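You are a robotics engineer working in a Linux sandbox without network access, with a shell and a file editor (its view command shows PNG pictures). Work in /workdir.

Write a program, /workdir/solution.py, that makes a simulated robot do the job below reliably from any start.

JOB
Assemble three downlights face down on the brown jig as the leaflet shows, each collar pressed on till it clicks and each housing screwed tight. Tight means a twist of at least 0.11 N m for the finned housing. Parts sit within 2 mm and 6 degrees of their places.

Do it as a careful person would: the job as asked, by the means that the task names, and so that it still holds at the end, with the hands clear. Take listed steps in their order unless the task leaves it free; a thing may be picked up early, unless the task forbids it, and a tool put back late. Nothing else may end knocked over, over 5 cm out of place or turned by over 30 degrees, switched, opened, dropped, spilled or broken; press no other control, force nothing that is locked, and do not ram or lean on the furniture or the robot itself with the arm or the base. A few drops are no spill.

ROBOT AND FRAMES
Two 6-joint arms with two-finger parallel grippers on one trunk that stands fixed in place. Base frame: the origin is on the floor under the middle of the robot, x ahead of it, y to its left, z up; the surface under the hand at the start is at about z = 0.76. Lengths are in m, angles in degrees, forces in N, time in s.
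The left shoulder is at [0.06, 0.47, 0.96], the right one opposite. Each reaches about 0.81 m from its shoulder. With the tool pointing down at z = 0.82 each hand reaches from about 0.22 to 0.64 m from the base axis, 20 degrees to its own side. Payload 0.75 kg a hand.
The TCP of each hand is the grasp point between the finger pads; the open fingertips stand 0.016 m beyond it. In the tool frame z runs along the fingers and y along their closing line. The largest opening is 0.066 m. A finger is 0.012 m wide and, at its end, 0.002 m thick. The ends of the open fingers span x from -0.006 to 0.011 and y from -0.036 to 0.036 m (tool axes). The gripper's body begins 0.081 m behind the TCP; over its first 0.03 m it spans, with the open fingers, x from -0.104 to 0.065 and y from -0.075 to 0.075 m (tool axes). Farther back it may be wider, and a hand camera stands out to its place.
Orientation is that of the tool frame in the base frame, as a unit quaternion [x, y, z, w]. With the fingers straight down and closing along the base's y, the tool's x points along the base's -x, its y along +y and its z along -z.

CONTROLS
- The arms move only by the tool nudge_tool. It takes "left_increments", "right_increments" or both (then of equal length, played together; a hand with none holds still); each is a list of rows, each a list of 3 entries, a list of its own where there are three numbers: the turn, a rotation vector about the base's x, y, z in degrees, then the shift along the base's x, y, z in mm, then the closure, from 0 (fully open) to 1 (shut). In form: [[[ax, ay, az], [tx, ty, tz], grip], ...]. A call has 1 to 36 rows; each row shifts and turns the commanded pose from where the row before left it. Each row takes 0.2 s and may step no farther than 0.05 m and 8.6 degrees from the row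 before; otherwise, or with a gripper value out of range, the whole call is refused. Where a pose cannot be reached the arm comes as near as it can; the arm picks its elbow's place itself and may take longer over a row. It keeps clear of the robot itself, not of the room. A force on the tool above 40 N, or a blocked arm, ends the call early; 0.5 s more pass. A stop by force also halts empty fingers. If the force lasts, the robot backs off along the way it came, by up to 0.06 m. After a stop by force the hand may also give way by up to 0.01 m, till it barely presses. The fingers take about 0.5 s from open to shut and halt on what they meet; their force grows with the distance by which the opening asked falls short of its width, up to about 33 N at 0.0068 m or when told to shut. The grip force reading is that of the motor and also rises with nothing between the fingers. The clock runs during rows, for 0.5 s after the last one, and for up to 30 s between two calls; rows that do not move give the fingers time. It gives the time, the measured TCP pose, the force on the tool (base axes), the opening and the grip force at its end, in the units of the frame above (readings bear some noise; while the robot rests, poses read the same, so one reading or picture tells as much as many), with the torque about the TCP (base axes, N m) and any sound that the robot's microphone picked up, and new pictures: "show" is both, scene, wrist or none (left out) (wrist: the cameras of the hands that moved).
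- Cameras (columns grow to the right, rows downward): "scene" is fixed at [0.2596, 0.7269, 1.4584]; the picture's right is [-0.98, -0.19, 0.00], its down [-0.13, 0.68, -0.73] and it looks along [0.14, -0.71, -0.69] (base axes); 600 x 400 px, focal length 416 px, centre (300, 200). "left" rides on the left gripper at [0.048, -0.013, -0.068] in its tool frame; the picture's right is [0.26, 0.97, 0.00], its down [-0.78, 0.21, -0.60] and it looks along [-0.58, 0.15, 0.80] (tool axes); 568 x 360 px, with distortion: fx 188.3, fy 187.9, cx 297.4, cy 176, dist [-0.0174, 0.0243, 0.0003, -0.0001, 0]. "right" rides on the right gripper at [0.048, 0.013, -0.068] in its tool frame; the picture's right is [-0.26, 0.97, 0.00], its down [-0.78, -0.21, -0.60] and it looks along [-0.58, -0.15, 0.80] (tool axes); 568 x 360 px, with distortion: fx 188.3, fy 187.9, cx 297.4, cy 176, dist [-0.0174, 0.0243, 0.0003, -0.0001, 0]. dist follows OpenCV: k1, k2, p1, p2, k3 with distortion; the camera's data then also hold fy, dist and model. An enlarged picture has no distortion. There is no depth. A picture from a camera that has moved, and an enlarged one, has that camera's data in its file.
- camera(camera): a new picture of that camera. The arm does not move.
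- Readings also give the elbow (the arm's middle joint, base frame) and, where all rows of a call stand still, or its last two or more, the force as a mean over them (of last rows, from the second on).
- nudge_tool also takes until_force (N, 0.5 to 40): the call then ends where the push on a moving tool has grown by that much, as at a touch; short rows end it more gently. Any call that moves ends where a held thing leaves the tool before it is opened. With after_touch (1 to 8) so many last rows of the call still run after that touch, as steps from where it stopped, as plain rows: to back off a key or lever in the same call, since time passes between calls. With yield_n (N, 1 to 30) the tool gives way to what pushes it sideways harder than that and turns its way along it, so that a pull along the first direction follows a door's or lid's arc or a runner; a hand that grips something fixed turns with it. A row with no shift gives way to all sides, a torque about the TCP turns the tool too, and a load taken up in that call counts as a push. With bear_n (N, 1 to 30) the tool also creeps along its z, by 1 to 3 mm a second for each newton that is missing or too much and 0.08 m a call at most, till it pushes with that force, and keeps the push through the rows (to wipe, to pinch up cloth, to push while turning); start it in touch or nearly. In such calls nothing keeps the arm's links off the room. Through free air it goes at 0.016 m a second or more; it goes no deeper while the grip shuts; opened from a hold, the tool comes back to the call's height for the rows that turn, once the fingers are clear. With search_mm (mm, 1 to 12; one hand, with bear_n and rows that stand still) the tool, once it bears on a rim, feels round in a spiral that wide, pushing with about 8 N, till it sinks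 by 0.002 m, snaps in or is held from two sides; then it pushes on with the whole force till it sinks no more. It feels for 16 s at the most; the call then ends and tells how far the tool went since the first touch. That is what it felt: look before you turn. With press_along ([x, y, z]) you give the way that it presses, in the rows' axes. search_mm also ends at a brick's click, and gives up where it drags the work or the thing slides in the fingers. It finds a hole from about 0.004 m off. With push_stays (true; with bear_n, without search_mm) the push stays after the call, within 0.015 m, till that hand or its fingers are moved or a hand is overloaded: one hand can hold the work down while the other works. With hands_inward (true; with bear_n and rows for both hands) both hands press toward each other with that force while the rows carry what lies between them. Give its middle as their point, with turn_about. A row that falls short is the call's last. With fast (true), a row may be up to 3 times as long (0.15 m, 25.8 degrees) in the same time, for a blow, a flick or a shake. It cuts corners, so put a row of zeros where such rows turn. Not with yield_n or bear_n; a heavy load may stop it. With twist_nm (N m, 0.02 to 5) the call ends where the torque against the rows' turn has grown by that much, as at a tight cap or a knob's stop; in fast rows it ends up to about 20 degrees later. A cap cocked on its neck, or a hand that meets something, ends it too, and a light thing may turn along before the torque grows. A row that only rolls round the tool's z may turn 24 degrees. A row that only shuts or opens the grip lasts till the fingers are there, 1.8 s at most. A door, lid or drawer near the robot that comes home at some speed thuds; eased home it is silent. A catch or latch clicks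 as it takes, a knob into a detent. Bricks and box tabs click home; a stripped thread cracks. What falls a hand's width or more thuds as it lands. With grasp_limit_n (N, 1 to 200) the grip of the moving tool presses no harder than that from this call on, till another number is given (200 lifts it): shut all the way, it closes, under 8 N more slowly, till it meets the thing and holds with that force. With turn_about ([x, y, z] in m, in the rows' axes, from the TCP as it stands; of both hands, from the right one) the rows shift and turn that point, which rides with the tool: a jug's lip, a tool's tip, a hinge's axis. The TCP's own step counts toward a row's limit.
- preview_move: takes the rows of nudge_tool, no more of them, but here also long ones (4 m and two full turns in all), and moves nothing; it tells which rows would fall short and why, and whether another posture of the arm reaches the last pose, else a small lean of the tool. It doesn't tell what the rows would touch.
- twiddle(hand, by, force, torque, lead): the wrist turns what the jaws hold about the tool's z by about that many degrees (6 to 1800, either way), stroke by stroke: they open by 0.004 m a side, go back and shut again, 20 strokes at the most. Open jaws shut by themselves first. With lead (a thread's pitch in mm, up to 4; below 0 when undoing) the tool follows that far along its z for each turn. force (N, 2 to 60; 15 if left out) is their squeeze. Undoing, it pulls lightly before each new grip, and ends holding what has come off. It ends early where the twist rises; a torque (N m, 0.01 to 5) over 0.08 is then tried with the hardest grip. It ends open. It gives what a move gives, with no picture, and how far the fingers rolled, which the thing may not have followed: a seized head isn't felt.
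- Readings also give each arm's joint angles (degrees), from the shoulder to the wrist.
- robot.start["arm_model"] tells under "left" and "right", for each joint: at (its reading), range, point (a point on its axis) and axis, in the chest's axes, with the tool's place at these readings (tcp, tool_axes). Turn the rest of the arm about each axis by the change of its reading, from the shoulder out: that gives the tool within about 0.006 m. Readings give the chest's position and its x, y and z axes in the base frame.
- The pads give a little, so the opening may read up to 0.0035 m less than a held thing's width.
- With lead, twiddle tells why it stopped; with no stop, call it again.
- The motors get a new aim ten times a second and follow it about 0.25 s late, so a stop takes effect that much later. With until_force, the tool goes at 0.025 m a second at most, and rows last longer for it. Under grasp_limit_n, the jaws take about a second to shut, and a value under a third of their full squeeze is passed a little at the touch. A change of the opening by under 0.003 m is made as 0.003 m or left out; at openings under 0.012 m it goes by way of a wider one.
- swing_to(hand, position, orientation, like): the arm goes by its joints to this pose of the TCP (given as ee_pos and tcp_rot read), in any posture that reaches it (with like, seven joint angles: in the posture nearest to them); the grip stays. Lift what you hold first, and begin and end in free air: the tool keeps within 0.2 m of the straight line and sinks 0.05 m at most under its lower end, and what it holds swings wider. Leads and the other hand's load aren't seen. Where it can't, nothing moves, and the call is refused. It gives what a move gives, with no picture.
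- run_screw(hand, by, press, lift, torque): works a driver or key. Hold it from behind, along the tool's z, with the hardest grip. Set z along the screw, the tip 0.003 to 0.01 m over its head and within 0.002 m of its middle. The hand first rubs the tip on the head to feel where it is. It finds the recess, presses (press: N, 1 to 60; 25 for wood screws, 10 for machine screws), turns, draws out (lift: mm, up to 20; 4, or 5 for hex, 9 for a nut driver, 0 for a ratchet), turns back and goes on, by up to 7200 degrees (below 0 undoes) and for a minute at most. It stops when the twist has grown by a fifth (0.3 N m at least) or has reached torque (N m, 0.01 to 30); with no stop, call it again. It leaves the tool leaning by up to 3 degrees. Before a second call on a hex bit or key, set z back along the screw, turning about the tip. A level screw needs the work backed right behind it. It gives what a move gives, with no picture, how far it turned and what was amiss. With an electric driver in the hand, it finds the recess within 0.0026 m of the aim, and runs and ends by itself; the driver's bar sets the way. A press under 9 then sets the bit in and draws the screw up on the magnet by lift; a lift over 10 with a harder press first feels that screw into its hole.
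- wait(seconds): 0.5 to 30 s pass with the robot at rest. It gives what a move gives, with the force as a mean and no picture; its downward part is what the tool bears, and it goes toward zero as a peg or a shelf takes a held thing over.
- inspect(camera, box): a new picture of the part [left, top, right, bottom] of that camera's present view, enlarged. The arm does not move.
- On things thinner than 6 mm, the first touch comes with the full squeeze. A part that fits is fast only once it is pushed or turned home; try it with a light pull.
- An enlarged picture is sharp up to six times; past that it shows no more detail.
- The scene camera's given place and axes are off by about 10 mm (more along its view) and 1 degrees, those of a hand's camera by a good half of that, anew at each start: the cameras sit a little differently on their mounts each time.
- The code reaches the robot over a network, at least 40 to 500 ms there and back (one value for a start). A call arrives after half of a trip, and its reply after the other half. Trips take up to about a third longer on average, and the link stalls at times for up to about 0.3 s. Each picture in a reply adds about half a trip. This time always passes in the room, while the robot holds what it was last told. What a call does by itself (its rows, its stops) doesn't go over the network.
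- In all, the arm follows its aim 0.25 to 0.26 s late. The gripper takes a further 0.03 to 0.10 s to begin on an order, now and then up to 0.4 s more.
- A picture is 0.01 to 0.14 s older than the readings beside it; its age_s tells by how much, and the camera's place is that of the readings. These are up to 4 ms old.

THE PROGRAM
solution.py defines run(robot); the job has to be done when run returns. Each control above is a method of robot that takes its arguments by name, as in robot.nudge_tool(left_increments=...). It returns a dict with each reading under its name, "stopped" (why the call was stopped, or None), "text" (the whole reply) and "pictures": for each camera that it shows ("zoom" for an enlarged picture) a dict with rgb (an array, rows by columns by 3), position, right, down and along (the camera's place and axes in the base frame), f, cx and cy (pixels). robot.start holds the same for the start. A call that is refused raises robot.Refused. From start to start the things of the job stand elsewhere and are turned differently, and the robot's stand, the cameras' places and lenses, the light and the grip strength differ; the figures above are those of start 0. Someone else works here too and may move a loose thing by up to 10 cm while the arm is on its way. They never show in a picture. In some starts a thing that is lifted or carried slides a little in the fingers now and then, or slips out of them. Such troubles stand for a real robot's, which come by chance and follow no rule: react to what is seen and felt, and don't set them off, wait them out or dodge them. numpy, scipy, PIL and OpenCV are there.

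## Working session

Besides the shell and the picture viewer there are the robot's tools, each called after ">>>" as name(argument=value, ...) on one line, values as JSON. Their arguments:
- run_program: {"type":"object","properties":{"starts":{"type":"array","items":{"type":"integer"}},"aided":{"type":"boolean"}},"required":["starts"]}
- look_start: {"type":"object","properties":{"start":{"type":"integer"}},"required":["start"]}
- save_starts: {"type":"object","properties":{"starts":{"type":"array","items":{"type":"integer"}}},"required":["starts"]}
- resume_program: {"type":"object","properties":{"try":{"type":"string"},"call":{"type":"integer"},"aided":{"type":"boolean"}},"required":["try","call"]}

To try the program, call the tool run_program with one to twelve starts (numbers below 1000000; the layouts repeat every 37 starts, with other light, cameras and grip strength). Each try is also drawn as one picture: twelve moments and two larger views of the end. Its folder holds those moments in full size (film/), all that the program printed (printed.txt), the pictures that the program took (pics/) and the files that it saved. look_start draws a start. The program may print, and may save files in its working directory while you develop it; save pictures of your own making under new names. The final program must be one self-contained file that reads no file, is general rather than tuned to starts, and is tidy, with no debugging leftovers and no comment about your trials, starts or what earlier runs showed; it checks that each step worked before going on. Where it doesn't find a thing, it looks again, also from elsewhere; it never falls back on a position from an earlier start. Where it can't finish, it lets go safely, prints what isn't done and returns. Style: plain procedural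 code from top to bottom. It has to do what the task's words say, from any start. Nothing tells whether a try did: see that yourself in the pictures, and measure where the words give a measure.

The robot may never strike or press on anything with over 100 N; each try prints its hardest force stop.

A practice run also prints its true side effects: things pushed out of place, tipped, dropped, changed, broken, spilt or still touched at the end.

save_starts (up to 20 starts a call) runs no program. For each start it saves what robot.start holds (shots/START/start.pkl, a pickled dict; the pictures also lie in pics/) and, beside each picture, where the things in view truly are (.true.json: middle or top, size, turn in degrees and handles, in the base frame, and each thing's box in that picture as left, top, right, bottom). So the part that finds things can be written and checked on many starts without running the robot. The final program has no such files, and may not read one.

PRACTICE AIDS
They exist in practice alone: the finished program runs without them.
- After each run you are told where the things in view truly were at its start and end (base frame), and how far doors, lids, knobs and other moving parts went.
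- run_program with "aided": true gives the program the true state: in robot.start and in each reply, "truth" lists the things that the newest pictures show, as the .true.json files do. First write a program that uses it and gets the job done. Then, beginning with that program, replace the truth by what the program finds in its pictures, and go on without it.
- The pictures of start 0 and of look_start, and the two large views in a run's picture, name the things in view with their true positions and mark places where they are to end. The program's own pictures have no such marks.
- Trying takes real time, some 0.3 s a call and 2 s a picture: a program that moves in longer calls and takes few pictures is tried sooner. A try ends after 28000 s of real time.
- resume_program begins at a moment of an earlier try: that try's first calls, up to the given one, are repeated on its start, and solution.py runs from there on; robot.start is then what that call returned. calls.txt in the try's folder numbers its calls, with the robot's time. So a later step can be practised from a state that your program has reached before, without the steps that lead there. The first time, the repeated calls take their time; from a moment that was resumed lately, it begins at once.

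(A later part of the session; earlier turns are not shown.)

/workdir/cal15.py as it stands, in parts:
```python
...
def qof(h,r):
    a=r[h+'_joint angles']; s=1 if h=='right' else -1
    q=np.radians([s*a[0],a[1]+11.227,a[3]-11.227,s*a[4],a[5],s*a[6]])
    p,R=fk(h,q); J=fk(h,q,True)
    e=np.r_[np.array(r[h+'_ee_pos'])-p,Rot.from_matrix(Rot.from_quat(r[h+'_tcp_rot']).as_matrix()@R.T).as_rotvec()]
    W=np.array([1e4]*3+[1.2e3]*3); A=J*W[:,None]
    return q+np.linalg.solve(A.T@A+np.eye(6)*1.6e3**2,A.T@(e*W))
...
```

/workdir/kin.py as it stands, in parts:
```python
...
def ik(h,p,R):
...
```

View /workdir/v/a.png

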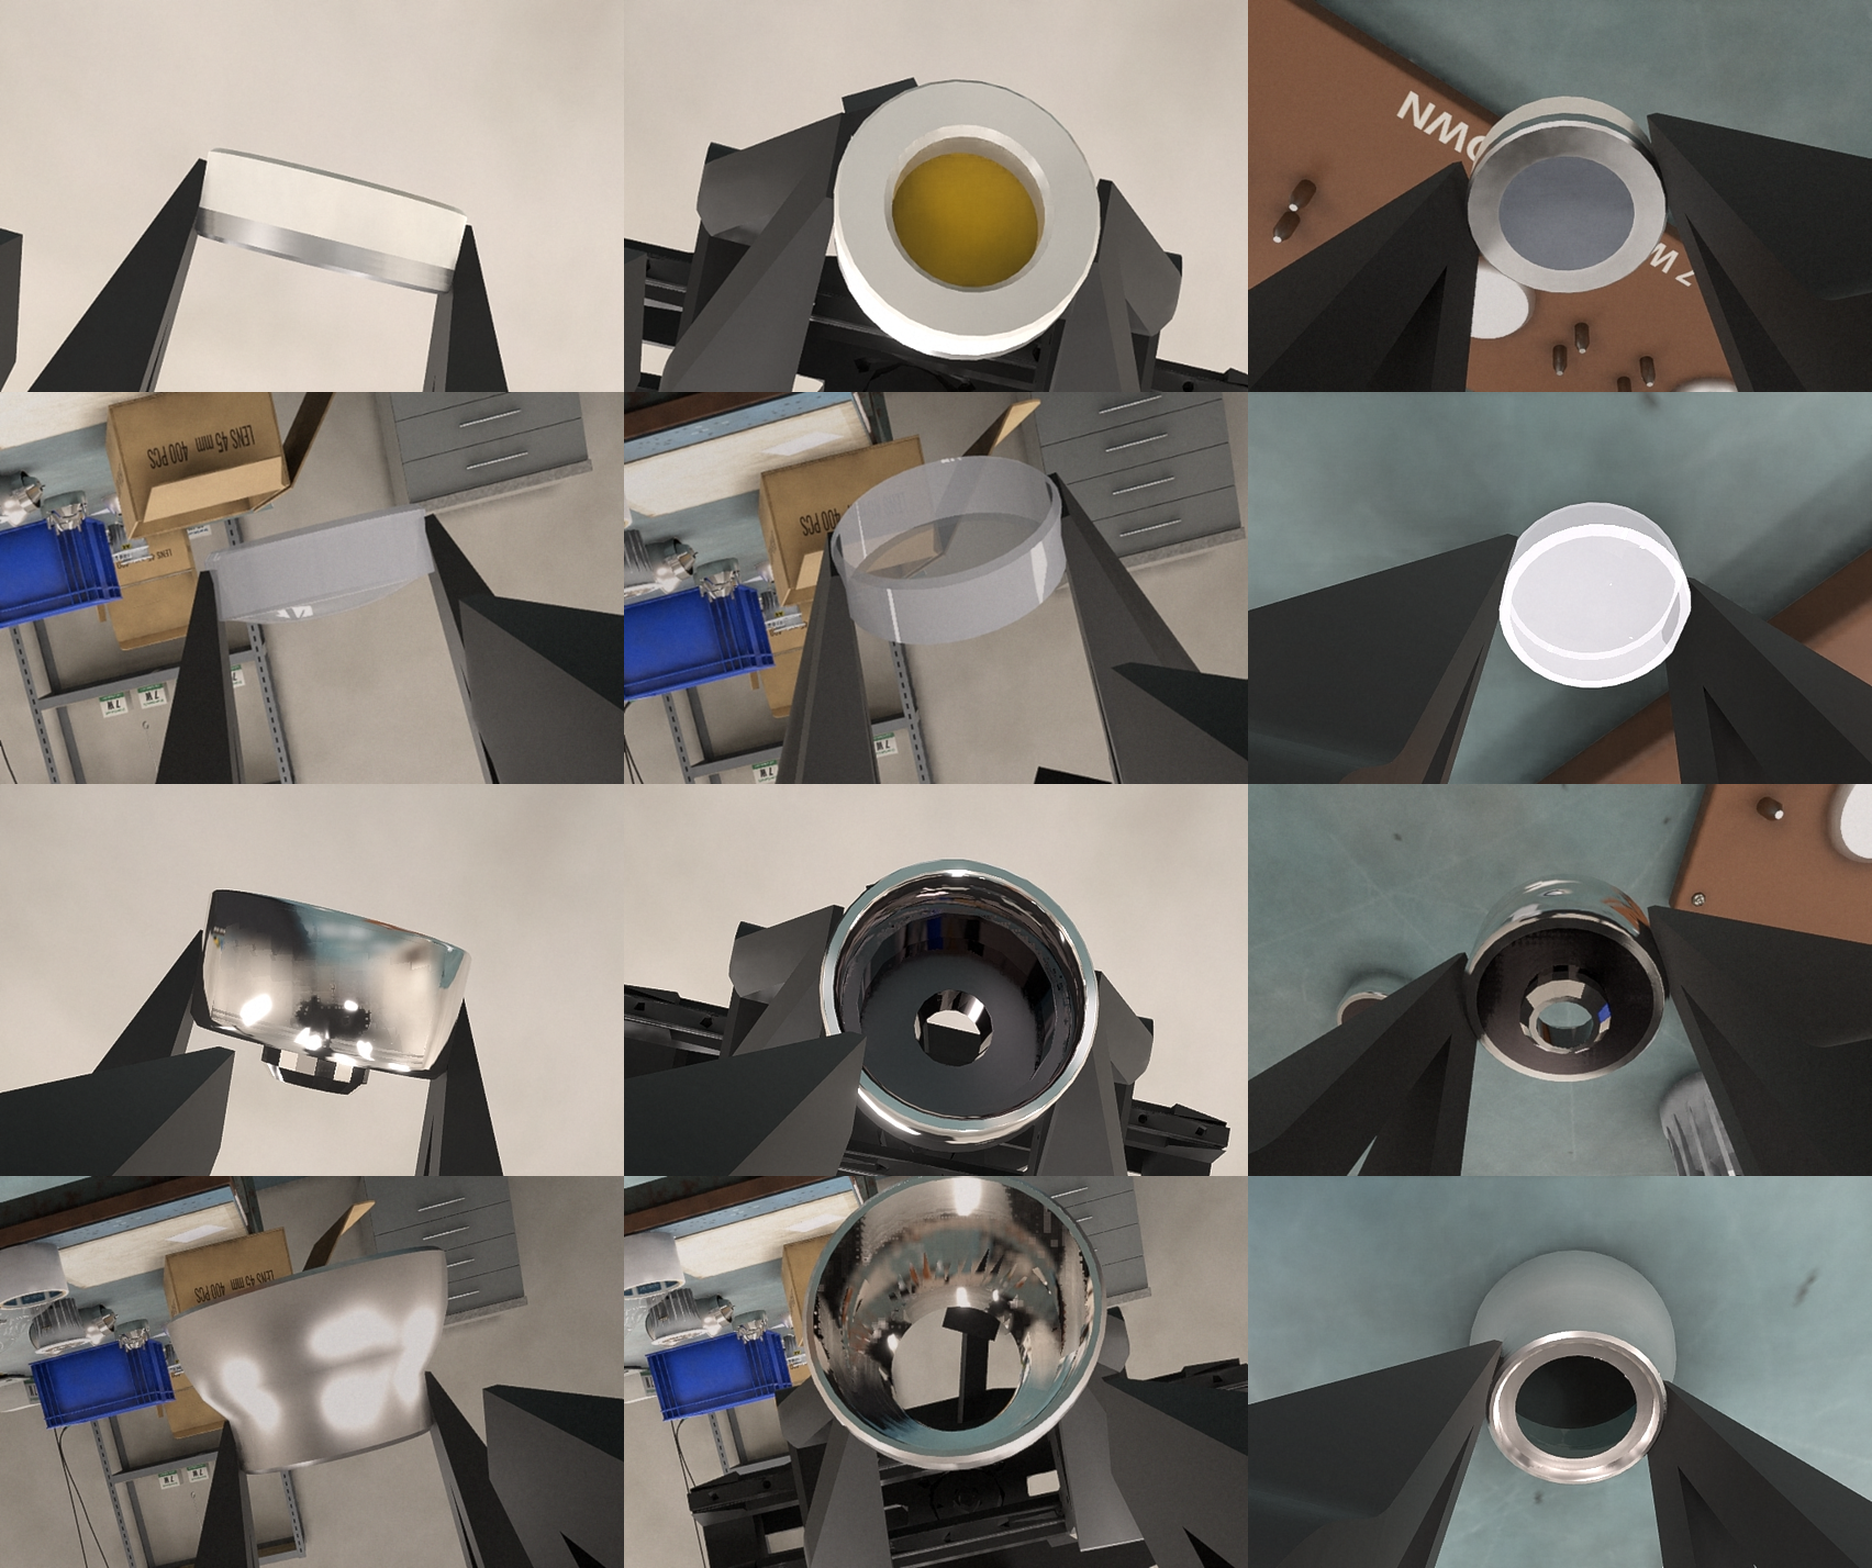

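View /workdir/v/b.png

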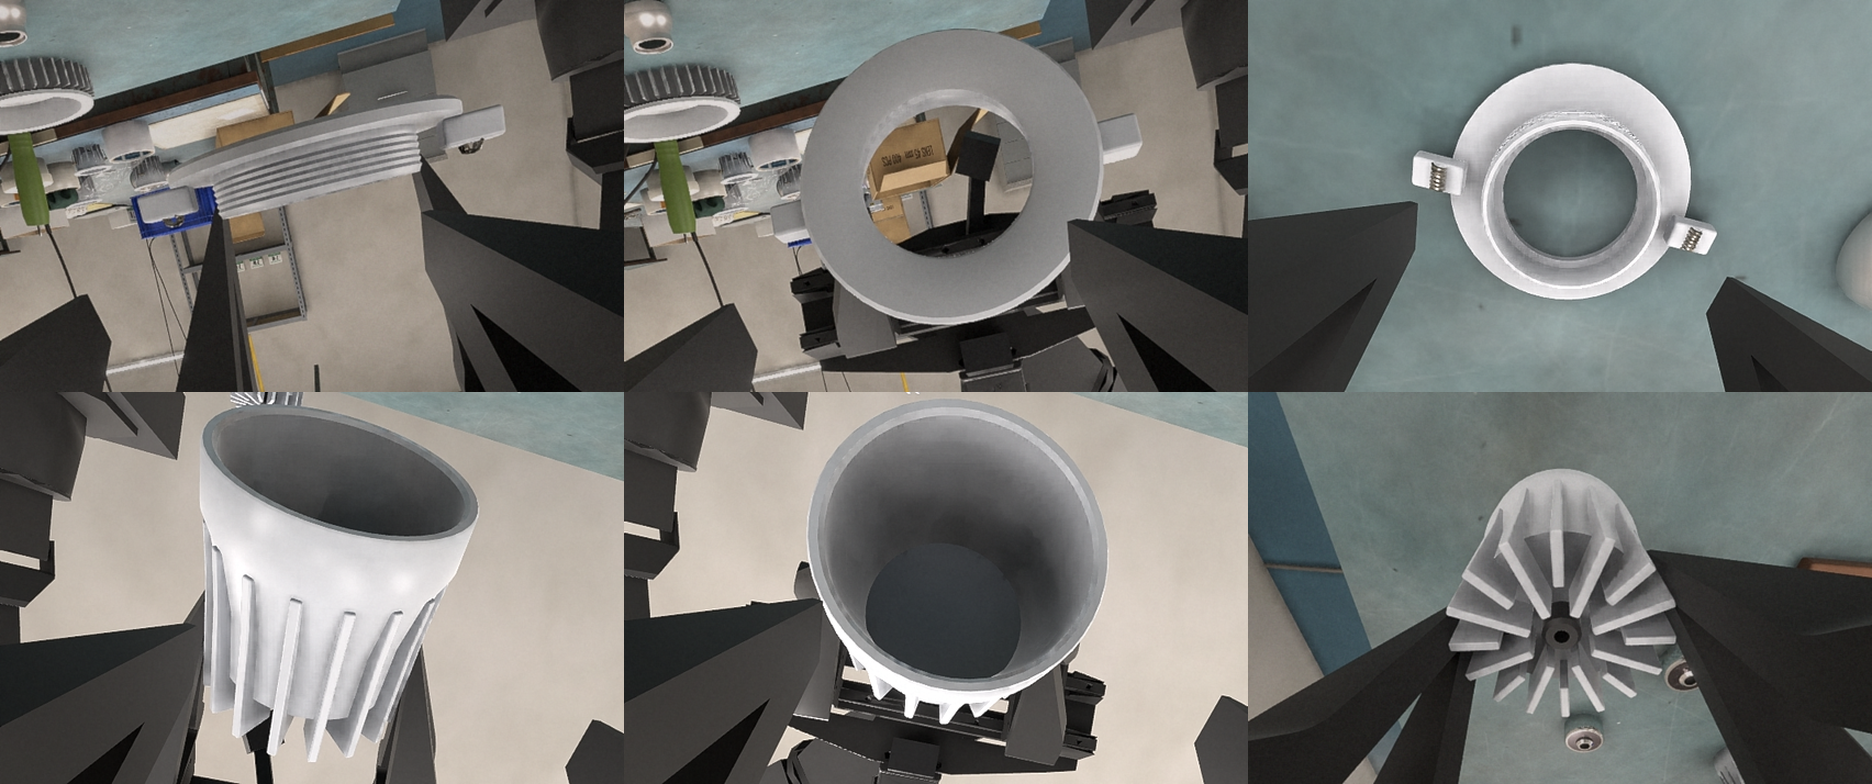

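```bash
cd /workdir; cat > t8.py <<'E'
exec(open('kin.py').read()); exec(open('cal15.py').read())
import pickle
np.set_printoptions(precision=2,suppress=True,linewidth=200)
log,_=pickle.load(open('runs/009_start15/log.pkl','rb'))
G={}
for i,(tag,h,(p,R),r) in enumerate(log):
    if h!='right':continue
    qc=ik(h,p,R); q=qof(h,r)
    G.setdefault(tag,[]).append(np.r_[np.degrees(qc-q)])
for k,v in G.items():
    v=np.array(v); print(k.ljust(9),v.mean(0),v.std(0))
log,_=pickle.load(open('runs/010_start15/log.pkl','rb'))
pq=None
for i,(tag,h,(p,R),r) in enumerate(log[:60]):
    qc=ik(h,p,R); q=qof(h,r)
    if pq is not None and pq[0]==h and np.abs(q-pq[1]).max()<0.06: print(h[0],'dcmd',np.degrees(qc-pq[2]),'dq',np.degrees(q-pq[1]),'e',np.degrees(qc-q),r[h+'_contact_force'])
    pq=(h,q,qc)
E
python3 t8.py
```

```text
          [ 0.26  0.46 -1.22 -1.13 -0.25  0.7 ] [0. 0. 0. 0. 0. 0.]
pre       [ 0.23 -0.21 -0.93 -0.95 -0.08  0.58] [0.18 1.   0.86 0.24 0.48 0.25]
s1_1+1    [ 0.37  0.54 -1.14 -0.99 -0.28  0.81] [0.08 0.15 0.36 0.11 0.26 0.17]
s1_1-1    [ 0.27 -1.44 -0.15 -1.32  0.09  0.6 ] [0.08 0.19 0.4  0.08 0.28 0.17]
s1_5+1    [ 0.46  0.44 -0.89 -0.89 -0.43  0.75] [0.07 0.13 0.27 0.12 0.26 0.11]
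s1_5-1    [ 0.19 -1.41 -0.27 -1.3   0.03  0.58] [0.08 0.12 0.13 0.12 0.15 0.13]
s.3_1+1   [ 0.49  0.29 -0.52 -0.88 -0.51  0.71] [0.05 0.18 0.22 0.08 0.18 0.15]
s.3_1-1   [ 0.13 -1.36 -0.43 -1.25  0.02  0.43] [0.05 0.08 0.24 0.09 0.15 0.08]
s.1_1+1   [ 0.48  0.48 -0.81 -0.91 -0.42  0.74] [0.06 0.13 0.22 0.17 0.12 0.04]
s.1_1-1   [ 0.22 -1.5  -0.11 -1.27 -0.22  0.53] [0.09 0.09 0.13 0.09 0.14 0.07]
dg8       [ 0.34 -0.68 -0.31 -0.93 -0.39  0.58] [0.08 0.2  0.21 0.12 0.19 0.13]
dg16      [ 0.26 -0.55 -0.65 -0.9  -0.19  0.66] [0.06 0.23 0.29 0.07 0.2  0.11]
dg30      [ 0.12 -0.05 -1.4  -0.82  0.14  0.39] [0.09 0.25 0.41 0.06 0.24 0.15]
back      [ 0.08  1.27 -2.48 -0.54  0.23  0.46] [0.16 0.2  0.32 0.15 0.16 0.22]
r dcmd [ 0.42 -2.01  0.43 -0.23  0.    0.58] dq [ 0.06 -0.22  0.5  -0.1  -0.15  0.57] e [ 0.52 -0.97 -0.33 -1.15 -0.37  1.04] [6.9, 9.8, -2.7]
r dcmd [ 0.04  0.   -0.74 -0.13  0.9  -0.29] dq [ 0.1   0.04  0.02 -0.24  0.12 -0.01] e [ 0.5   0.85 -1.31 -1.18  0.72  0.65] [-1.8, -3.4, 1.6]
r dcmd [-0.3  -1.9  -0.25  0.42  0.2  -0.08] dq [-0.01 -0.04 -0.4   0.22  1.04 -0.27] e [ 0.22 -1.01 -1.16 -0.98 -0.13  0.84] [1.9, 2.5, -4.6]
r dcmd [-0.04  3.46  0.95 -0.43 -2.75  0.41] dq [-0.02  1.54  0.51 -0.22 -2.64  0.08] e [ 0.2   0.9  -0.71 -1.2  -0.23  1.17] [-1.2, -0.8, 1.5]
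r dcmd [0. 0. 0. 0. 0. 0.] dq [-0.11  0.16 -0.03  0.13 -0.32 -0.09] e [ 0.31  0.74 -0.67 -1.33  0.08  1.26] [1.0, 1.8, 3.1]
r dcmd [0. 0. 0. 0. 0. 0.] dq [ 0.   -0.01  0.03  0.   -0.06 -0.  ] e [ 0.31  0.75 -0.71 -1.33  0.14  1.26] [2.2, 2.3, 4.8]
r dcmd [ 0.03 -0.    2.61 -0.57 -2.02 -0.41] dq [ 0.    0.08  1.89 -0.42 -1.45 -0.67] e [ 0.52 -1.18  1.97 -1.3  -2.13  0.4 ] [-1.0, -2.5, -0.2]
l dcmd [-0.33 -3.18 -0.28 -0.8  -0.53  0.85] dq [-0.52 -1.54 -0.51 -1.12 -0.6   0.97] e [-0.36 -1.47 -0.49 -0.73 -1.09  0.87] [0.7, -0.3, -5.0]
r dcmd [ 0.35 -0.44 -1.29  0.36 -0.21 -0.11] dq [ 0.01 -0.41 -0.82  0.4  -0.3  -0.1 ] e [ 0.63 -1.68  0.6  -0.61 -2.17  0.18] [-0.4, -0.4, -4.6]
r dcmd [-0.2  -1.96 -0.66  2.56  1.07 -2.31] dq [-0.47 -0.54  0.1   2.33  0.89 -2.18] e [ 0.37 -1.28  0.35  2.46 -1.08 -2.52] [1.2, 1.0, -4.1]
r dcmd [-0.    0.23 -0.75 -0.58  0.61  0.69] dq [ 0.04  0.37 -0.02 -1.03 -0.02  1.15] e [ 0.54  0.76 -1.22 -1.1   0.24  0.86] [-5.3, -8.2, 1.1]
r dcmd [-0.3   1.44  0.71  0.59 -2.12 -0.53] dq [-0.01  1.18  0.47  0.41 -2.13 -0.28] e [ 0.25  1.02 -0.98 -0.92  0.25  0.61] [-1.6, -1.4, 2.5]
r dcmd [0. 0. 0. 0. 0. 0.] dq [-0.01  0.16  0.02  0.21  0.12 -0.33] e [ 0.25  0.86 -1.   -1.13  0.13  0.93] [-0.5, -1.0, 1.3]
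r dcmd [0. 0. 0. 0. 0. 0.] dq [-0.01  0.01  0.01 -0.   -0.   -0.  ] e [ 0.26  0.85 -1.01 -1.13  0.13  0.94] [-0.7, -1.8, 1.4]
l dcmd [ 0.34  0.04 -0.74  0.03  1.   -0.07] dq [-0.02  0.04  0.11  0.01  0.31 -0.01] e [-0.11  1.   -2.03  0.91  0.82 -0.73] [-2.6, 4.0, 1.4]
l dcmd [ 0.   -1.97  0.17  0.   -0.08 -0.  ] dq [ 0.   -0.34  0.34  0.09 -0.17  0.01] e [-0.13 -0.74 -1.31  0.8   0.23 -0.75] [6.5, -10.9, -3.2]
l dcmd [ 0.    2.04 -0.63 -0.33  0.55 -0.  ] dq [ 0.02  0.41 -0.01 -0.24  0.28 -0.13] e [-0.15  0.89 -1.94  0.71  0.51 -0.63] [-6.2, 8.3, 2.0]
l dcmd [-0.3   1.41  0.81  0.46 -2.38  0.35] dq [-0.09  1.26  0.1   0.1  -2.18  0.12] e [-0.36  1.04 -1.23  1.07  0.31 -0.4 ] [0.1, 0.1, 2.0]
l dcmd [0.3  0.05 0.11 0.06 0.63 0.  ] dq [0.   0.16 0.19 0.01 0.51 0.72] e [-0.07  0.92 -1.31  1.12  0.43 -1.13] [-1.9, 2.1, 3.3]
l dcmd [ 0.04 -1.95 -0.65  0.05 -0.67 -0.75] dq [ 0.02 -0.05 -0.23  0.31 -0.23 -1.65] e [-0.04 -0.98 -1.74  0.86 -0.01 -0.23] [-3.0, 1.2, -3.9]
l dcmd [0. 0. 0. 0. 0. 0.] dq [ 0.15 -0.05 -0.16 -0.07  0.05  0.32] e [-0.19 -0.93 -1.58  0.93 -0.06 -0.54] [0.2, 0.1, 0.4]
l dcmd [0. 0. 0. 0. 0. 0.] dq [ 0.01 -0.06 -0.01 -0.01 -0.04  0.01] e [-0.2  -0.87 -1.57  0.95 -0.02 -0.55] [-0.8, -0.3, 0.3]
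l dcmd [-0.1  -0.36  2.28  0.57 -1.96  0.19] dq [-0.17 -0.08  2.    0.48 -1.89  0.28] e [-0.44 -1.81  0.62  0.98 -1.24 -0.16] [8.2, -13.3, 1.7]
l dcmd [ 0.   -0.32 -0.68 -0.44  0.66 -0.34] dq [-0.04 -0.29 -0.35 -0.18  0.74  0.14] e [-0.4  -1.84  0.29  0.72 -1.33 -0.64] [0.3, 0.5, -4.3]
r dcmd [ 0.   -3.36  0.66  2.02 -0.86 -1.94] dq [ 0.08 -1.88 -0.08  2.1  -1.02 -2.2 ] e [ 0.51 -1.62  0.84  1.72 -1.57 -1.62] [6.7, 3.9, -2.8]
l dcmd [-0.44  2.35 -0.86 -0.06 -0.24 -0.61] dq [-0.2   0.65  0.05 -0.25 -0.91 -0.62] e [-0.53  0.36 -0.39  0.82 -1.23 -0.68] [-1.7, 3.6, 1.3]
l dcmd [ 0.04 -2.02 -0.67 -1.98  0.75  1.72] dq [ 0.03 -0.73  0.03 -2.19  0.39  2.2 ] e [-0.19 -1.07 -0.58 -1.23 -0.73  0.94] [1.0, -0.8, -3.8]
l dcmd [ 0.    0.04  0.24  0.25  0.59 -0.19] dq [ 0.03  0.07  1.    0.44 -0.08 -0.09] e [-0.09  0.85 -1.65  0.93  0.61 -0.85] [-1.4, 2.3, 0.6]
l dcmd [-0.    1.46 -0.79 -0.   -2.03 -0.22] dq [-0.01  1.21 -0.4   0.21 -2.03 -0.39] e [-0.08  1.1  -2.05  0.71  0.61 -0.69] [-2.2, 1.8, 2.9]
l dcmd [ 0.    0.14 -0.05 -0.38  0.8   0.4 ] dq [ 0.08  0.31 -0.3  -0.51  1.12  0.38] e [-0.16  0.93 -1.8   0.85  0.29 -0.66] [-5.7, 7.6, 2.5]
l dcmd [0. 0. 0. 0. 0. 0.] dq [-0.   -0.   -0.   -0.09 -0.01  0.13] e [-0.15  0.93 -1.79  0.93  0.3  -0.79] [-4.5, 4.6, 1.4]
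l dcmd [0. 0. 0. 0. 0. 0.] dq [ 0.01  0.   -0.01  0.   -0.    0.  ] e [-0.16  0.92 -1.79  0.93  0.31 -0.8 ] [-4.8, 5.0, 1.9]
l dcmd [-0.27 -4.84 -0.54  0.52  3.19 -0.42] dq [-0.03 -2.74 -0.82  0.42  3.28 -0.21] e [-0.4  -1.18 -1.51  1.03  0.22 -1.01] [-0.4, 1.1, -4.1]
```

```bash
cd /workdir; ls; cat kin.py devlib.py cal15.py
```

```text
ba1.pkl
ba1.py
cal15.py
devlib.py
kin.py
montage.py
pics
runs
shots
solution.py
start0
t1.py
t2.py
t3.py
t4.py
t5.py
t6.py
t7.py
t8.py
tv.py
v
import numpy as np
from scipy.spatial.transform import Rotation as Rot
SHOULDER={'left':np.array([0.06,0.47,0.96]),'right':np.array([0.06,-0.47,0.96])}
UPPER,FORE,HAND=0.30585,0.300,0.1998
def rx(a): c,s=np.cos(a),np.sin(a); return np.array([[1,0,0],[0,c,-s],[0,s,c]])
def ry(a): c,s=np.cos(a),np.sin(a); return np.array([[c,0,s],[0,1,0],[-s,0,c]])
def rz(a): c,s=np.cos(a),np.sin(a); return np.array([[c,-s,0],[s,c,0],[0,0,1]])
def fk(h,q,jac=False):
    R1=rz(q[0]); R2=R1@ry(q[1]); R3=R2@ry(q[2]); R4=R3@rz(q[3]); R5=R4@ry(q[4]); R6=R5@rz(q[5])
    s=SHOULDER[h]; e=s+UPPER*R2[:,2]; w=e+FORE*R3[:,2]; p=w+HAND*R6[:,2]
    if not jac: return p,R6
    ax=np.array([R1[:,2],R1[:,1],R1[:,1],R3[:,2],R4[:,1],R6[:,2]])
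    return np.hstack([np.cross(ax,p-np.array([s,s,e,w,w,w])),ax]).T
def ik(h,p,R):
    w=p-HAND*R[:,2]-SHOULDER[h]
    d=np.linalg.norm(w)
    c=(d*d-UPPER**2-FORE**2)/(2*UPPER*FORE)
    if abs(c)>1: return None
    q0=np.arctan2(w[1],w[0]); q2=np.arccos(c)
    q1=np.arctan2(np.hypot(w[0],w[1]),w[2])-np.arctan2(FORE*np.sin(q2),UPPER+FORE*c)
    M=(rz(q0)@ry(q1+q2)).T@R
    return np.array([q0,q1,q2,np.arctan2(M[1,2],M[0,2]),np.arccos(np.clip(M[2,2],-1,1)),np.arctan2(M[2,1],-M[2,0])])
def tool(az,pitch):
    return rz(np.radians(az))@ry(np.radians(180-pitch))
import pickle
class Dev:
    def __init__(s,robot):
        s.robot=robot; s.r=robot.start; s.log=[]; s.shots=[]
        s.cmd={h:(np.array(s.r[h+'_ee_pos']),Rot.from_quat(s.r[h+'_tcp_rot']).as_matrix()) for h in ('left','right')}
        s.g={'left':0,'right':0}
    def rec(s,h,r,tag):
        s.r=r; s.log.append((tag,h,s.cmd[h],{k:v for k,v in r.items() if k not in('pictures','truth')}))
    def rows(s,h,poses,tag='',**k):
        rows=[]
        for p,R in poses:
            p0,R0=s.cmd[h]
            rows.append([list(Rot.from_matrix(R@R0.T).as_rotvec(degrees=True)),list((p-p0)*1000),s.g[h]]); s.cmd[h]=(p,R)
        for i in range(0,len(rows),36):
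            r=s.robot.nudge_tool(**{h+'_increments':rows[i:i+36]},**k)
        s.rec(h,r,tag); return r
    def goq(s,h,p,R,tag='',**k):
        q0=ik(h,*s.cmd[h]); q1=ik(h,np.array(p,float),R)
        n=int(max(1,np.abs(np.degrees(q1-q0)).sum()/8,np.linalg.norm(s.cmd[h][0]-p)/0.03))+1
        return s.rows(h,[fk(h,q0+(q1-q0)*(i+1)/n) for i in range(n)],tag,**k)
    def go(s,h,p,R,tag='',step=0.03,**k):
        p0,R0=s.cmd[h]; d=np.array(p)-p0; w=Rot.from_matrix(R@R0.T).as_rotvec()
        n=int(max(1,np.ceil(np.linalg.norm(d)/step),np.ceil(np.degrees(np.linalg.norm(w))/7)))
        return s.rows(h,[(p0+d*(i+1)/n,Rot.from_rotvec(w*(i+1)/n).as_matrix()@R0) for i in range(n)],tag,**k)
    def shot(s,h,tag,box=None):
        r=s.robot.inspect(camera=h,box=box or [0,0,568,360])
        s.shots.append((tag,h,r['pictures']['zoom'],s.cmd.get(h),{k:v for k,v in s.r.items() if k not in('pictures','truth')}))
    def save(s):
        pickle.dump((s.log,s.shots),open('log.pkl','wb'))
CAL={'right':np.array([3.1,3.5,-0.5,-20.7,32.5,49.5,-1.9,0.9,1.8,0.3,0.7,27.4,5.1,1.6,-0.1])/1000,
     'left':np.array([-1.5,-2.4,1.1,-5.9,37.8,12.9,-2.3,-2.1,6.3,-17.3,0.2,15.7,9.,2.3,1.5])/1000}
for _h in CAL: CAL[_h][5]+=CAL[_h][11]; CAL[_h][11]=0
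def qof(h,r):
    a=r[h+'_joint angles']; s=1 if h=='right' else -1
    q=np.radians([s*a[0],a[1]+11.227,a[3]-11.227,s*a[4],a[5],s*a[6]])
    p,R=fk(h,q); J=fk(h,q,True)
    e=np.r_[np.array(r[h+'_ee_pos'])-p,Rot.from_matrix(Rot.from_quat(r[h+'_tcp_rot']).as_matrix()@R.T).as_rotvec()]
    W=np.array([1e4]*3+[1.2e3]*3); A=J*W[:,None]
    return q+np.linalg.solve(A.T@A+np.eye(6)*1.6e3**2,A.T@(e*W))
def toq(h,p,R): return ik(h,np.array(p)-CAL[h][12:],R)-CAL[h][:6]
def toread(h,p,R): return fk(h,toq(h,p,R))
def totrue(h,q):
    p,R=fk(h,q+CAL[h][:6]); return p+CAL[h][12:],R
BAND=np.radians([.15,0.95,.3,.18,.25,.15])
MID={'left':np.zeros(6),'right':np.zeros(6)}
def moveq(D,h,qt,speed=1,**k):
    q=qof(h,D.r); qc=ik(h,*D.cmd[h]); d=qt-q
    new=np.where(np.abs(d)<0.0007,qc,qt+MID[h]+BAND*np.sign(d))
    n=int(max(3,np.abs(np.degrees(new-qc)).sum()/8*speed))+1
    D.rows(h,[fk(h,qc+(new-qc)*(i+1)/n) for i in range(n)],**k)
    q1=qof(h,D.r); moved=(np.abs(q1-q)>0.002)&(np.sign(q1-q)==np.sign(d))
    obs=new-q1-BAND*np.sign(d)
    stuck=~moved&(np.sign(d)*(obs-MID[h])>0)
    MID[h]=np.where(moved,MID[h]+np.where(np.abs(d)>0.05,0.9,0.6)*(obs-MID[h]),np.where(stuck,obs,MID[h]))
def fine(D,h,p,R,n=4,tol=0.6,verbose=False):
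    qt=toq(h,p,R)
    for k in range(n):
        moveq(D,h,qt)
        q=qof(h,D.r); e=(totrue(h,q)[0]-p)*1000
        if verbose: print('  fine',k,e.round(1),np.degrees(qt-q).round(2),np.degrees(MID[h]).round(2))
        if np.abs(e).max()<tol: break
    print('fine',k,e.round(1))
```

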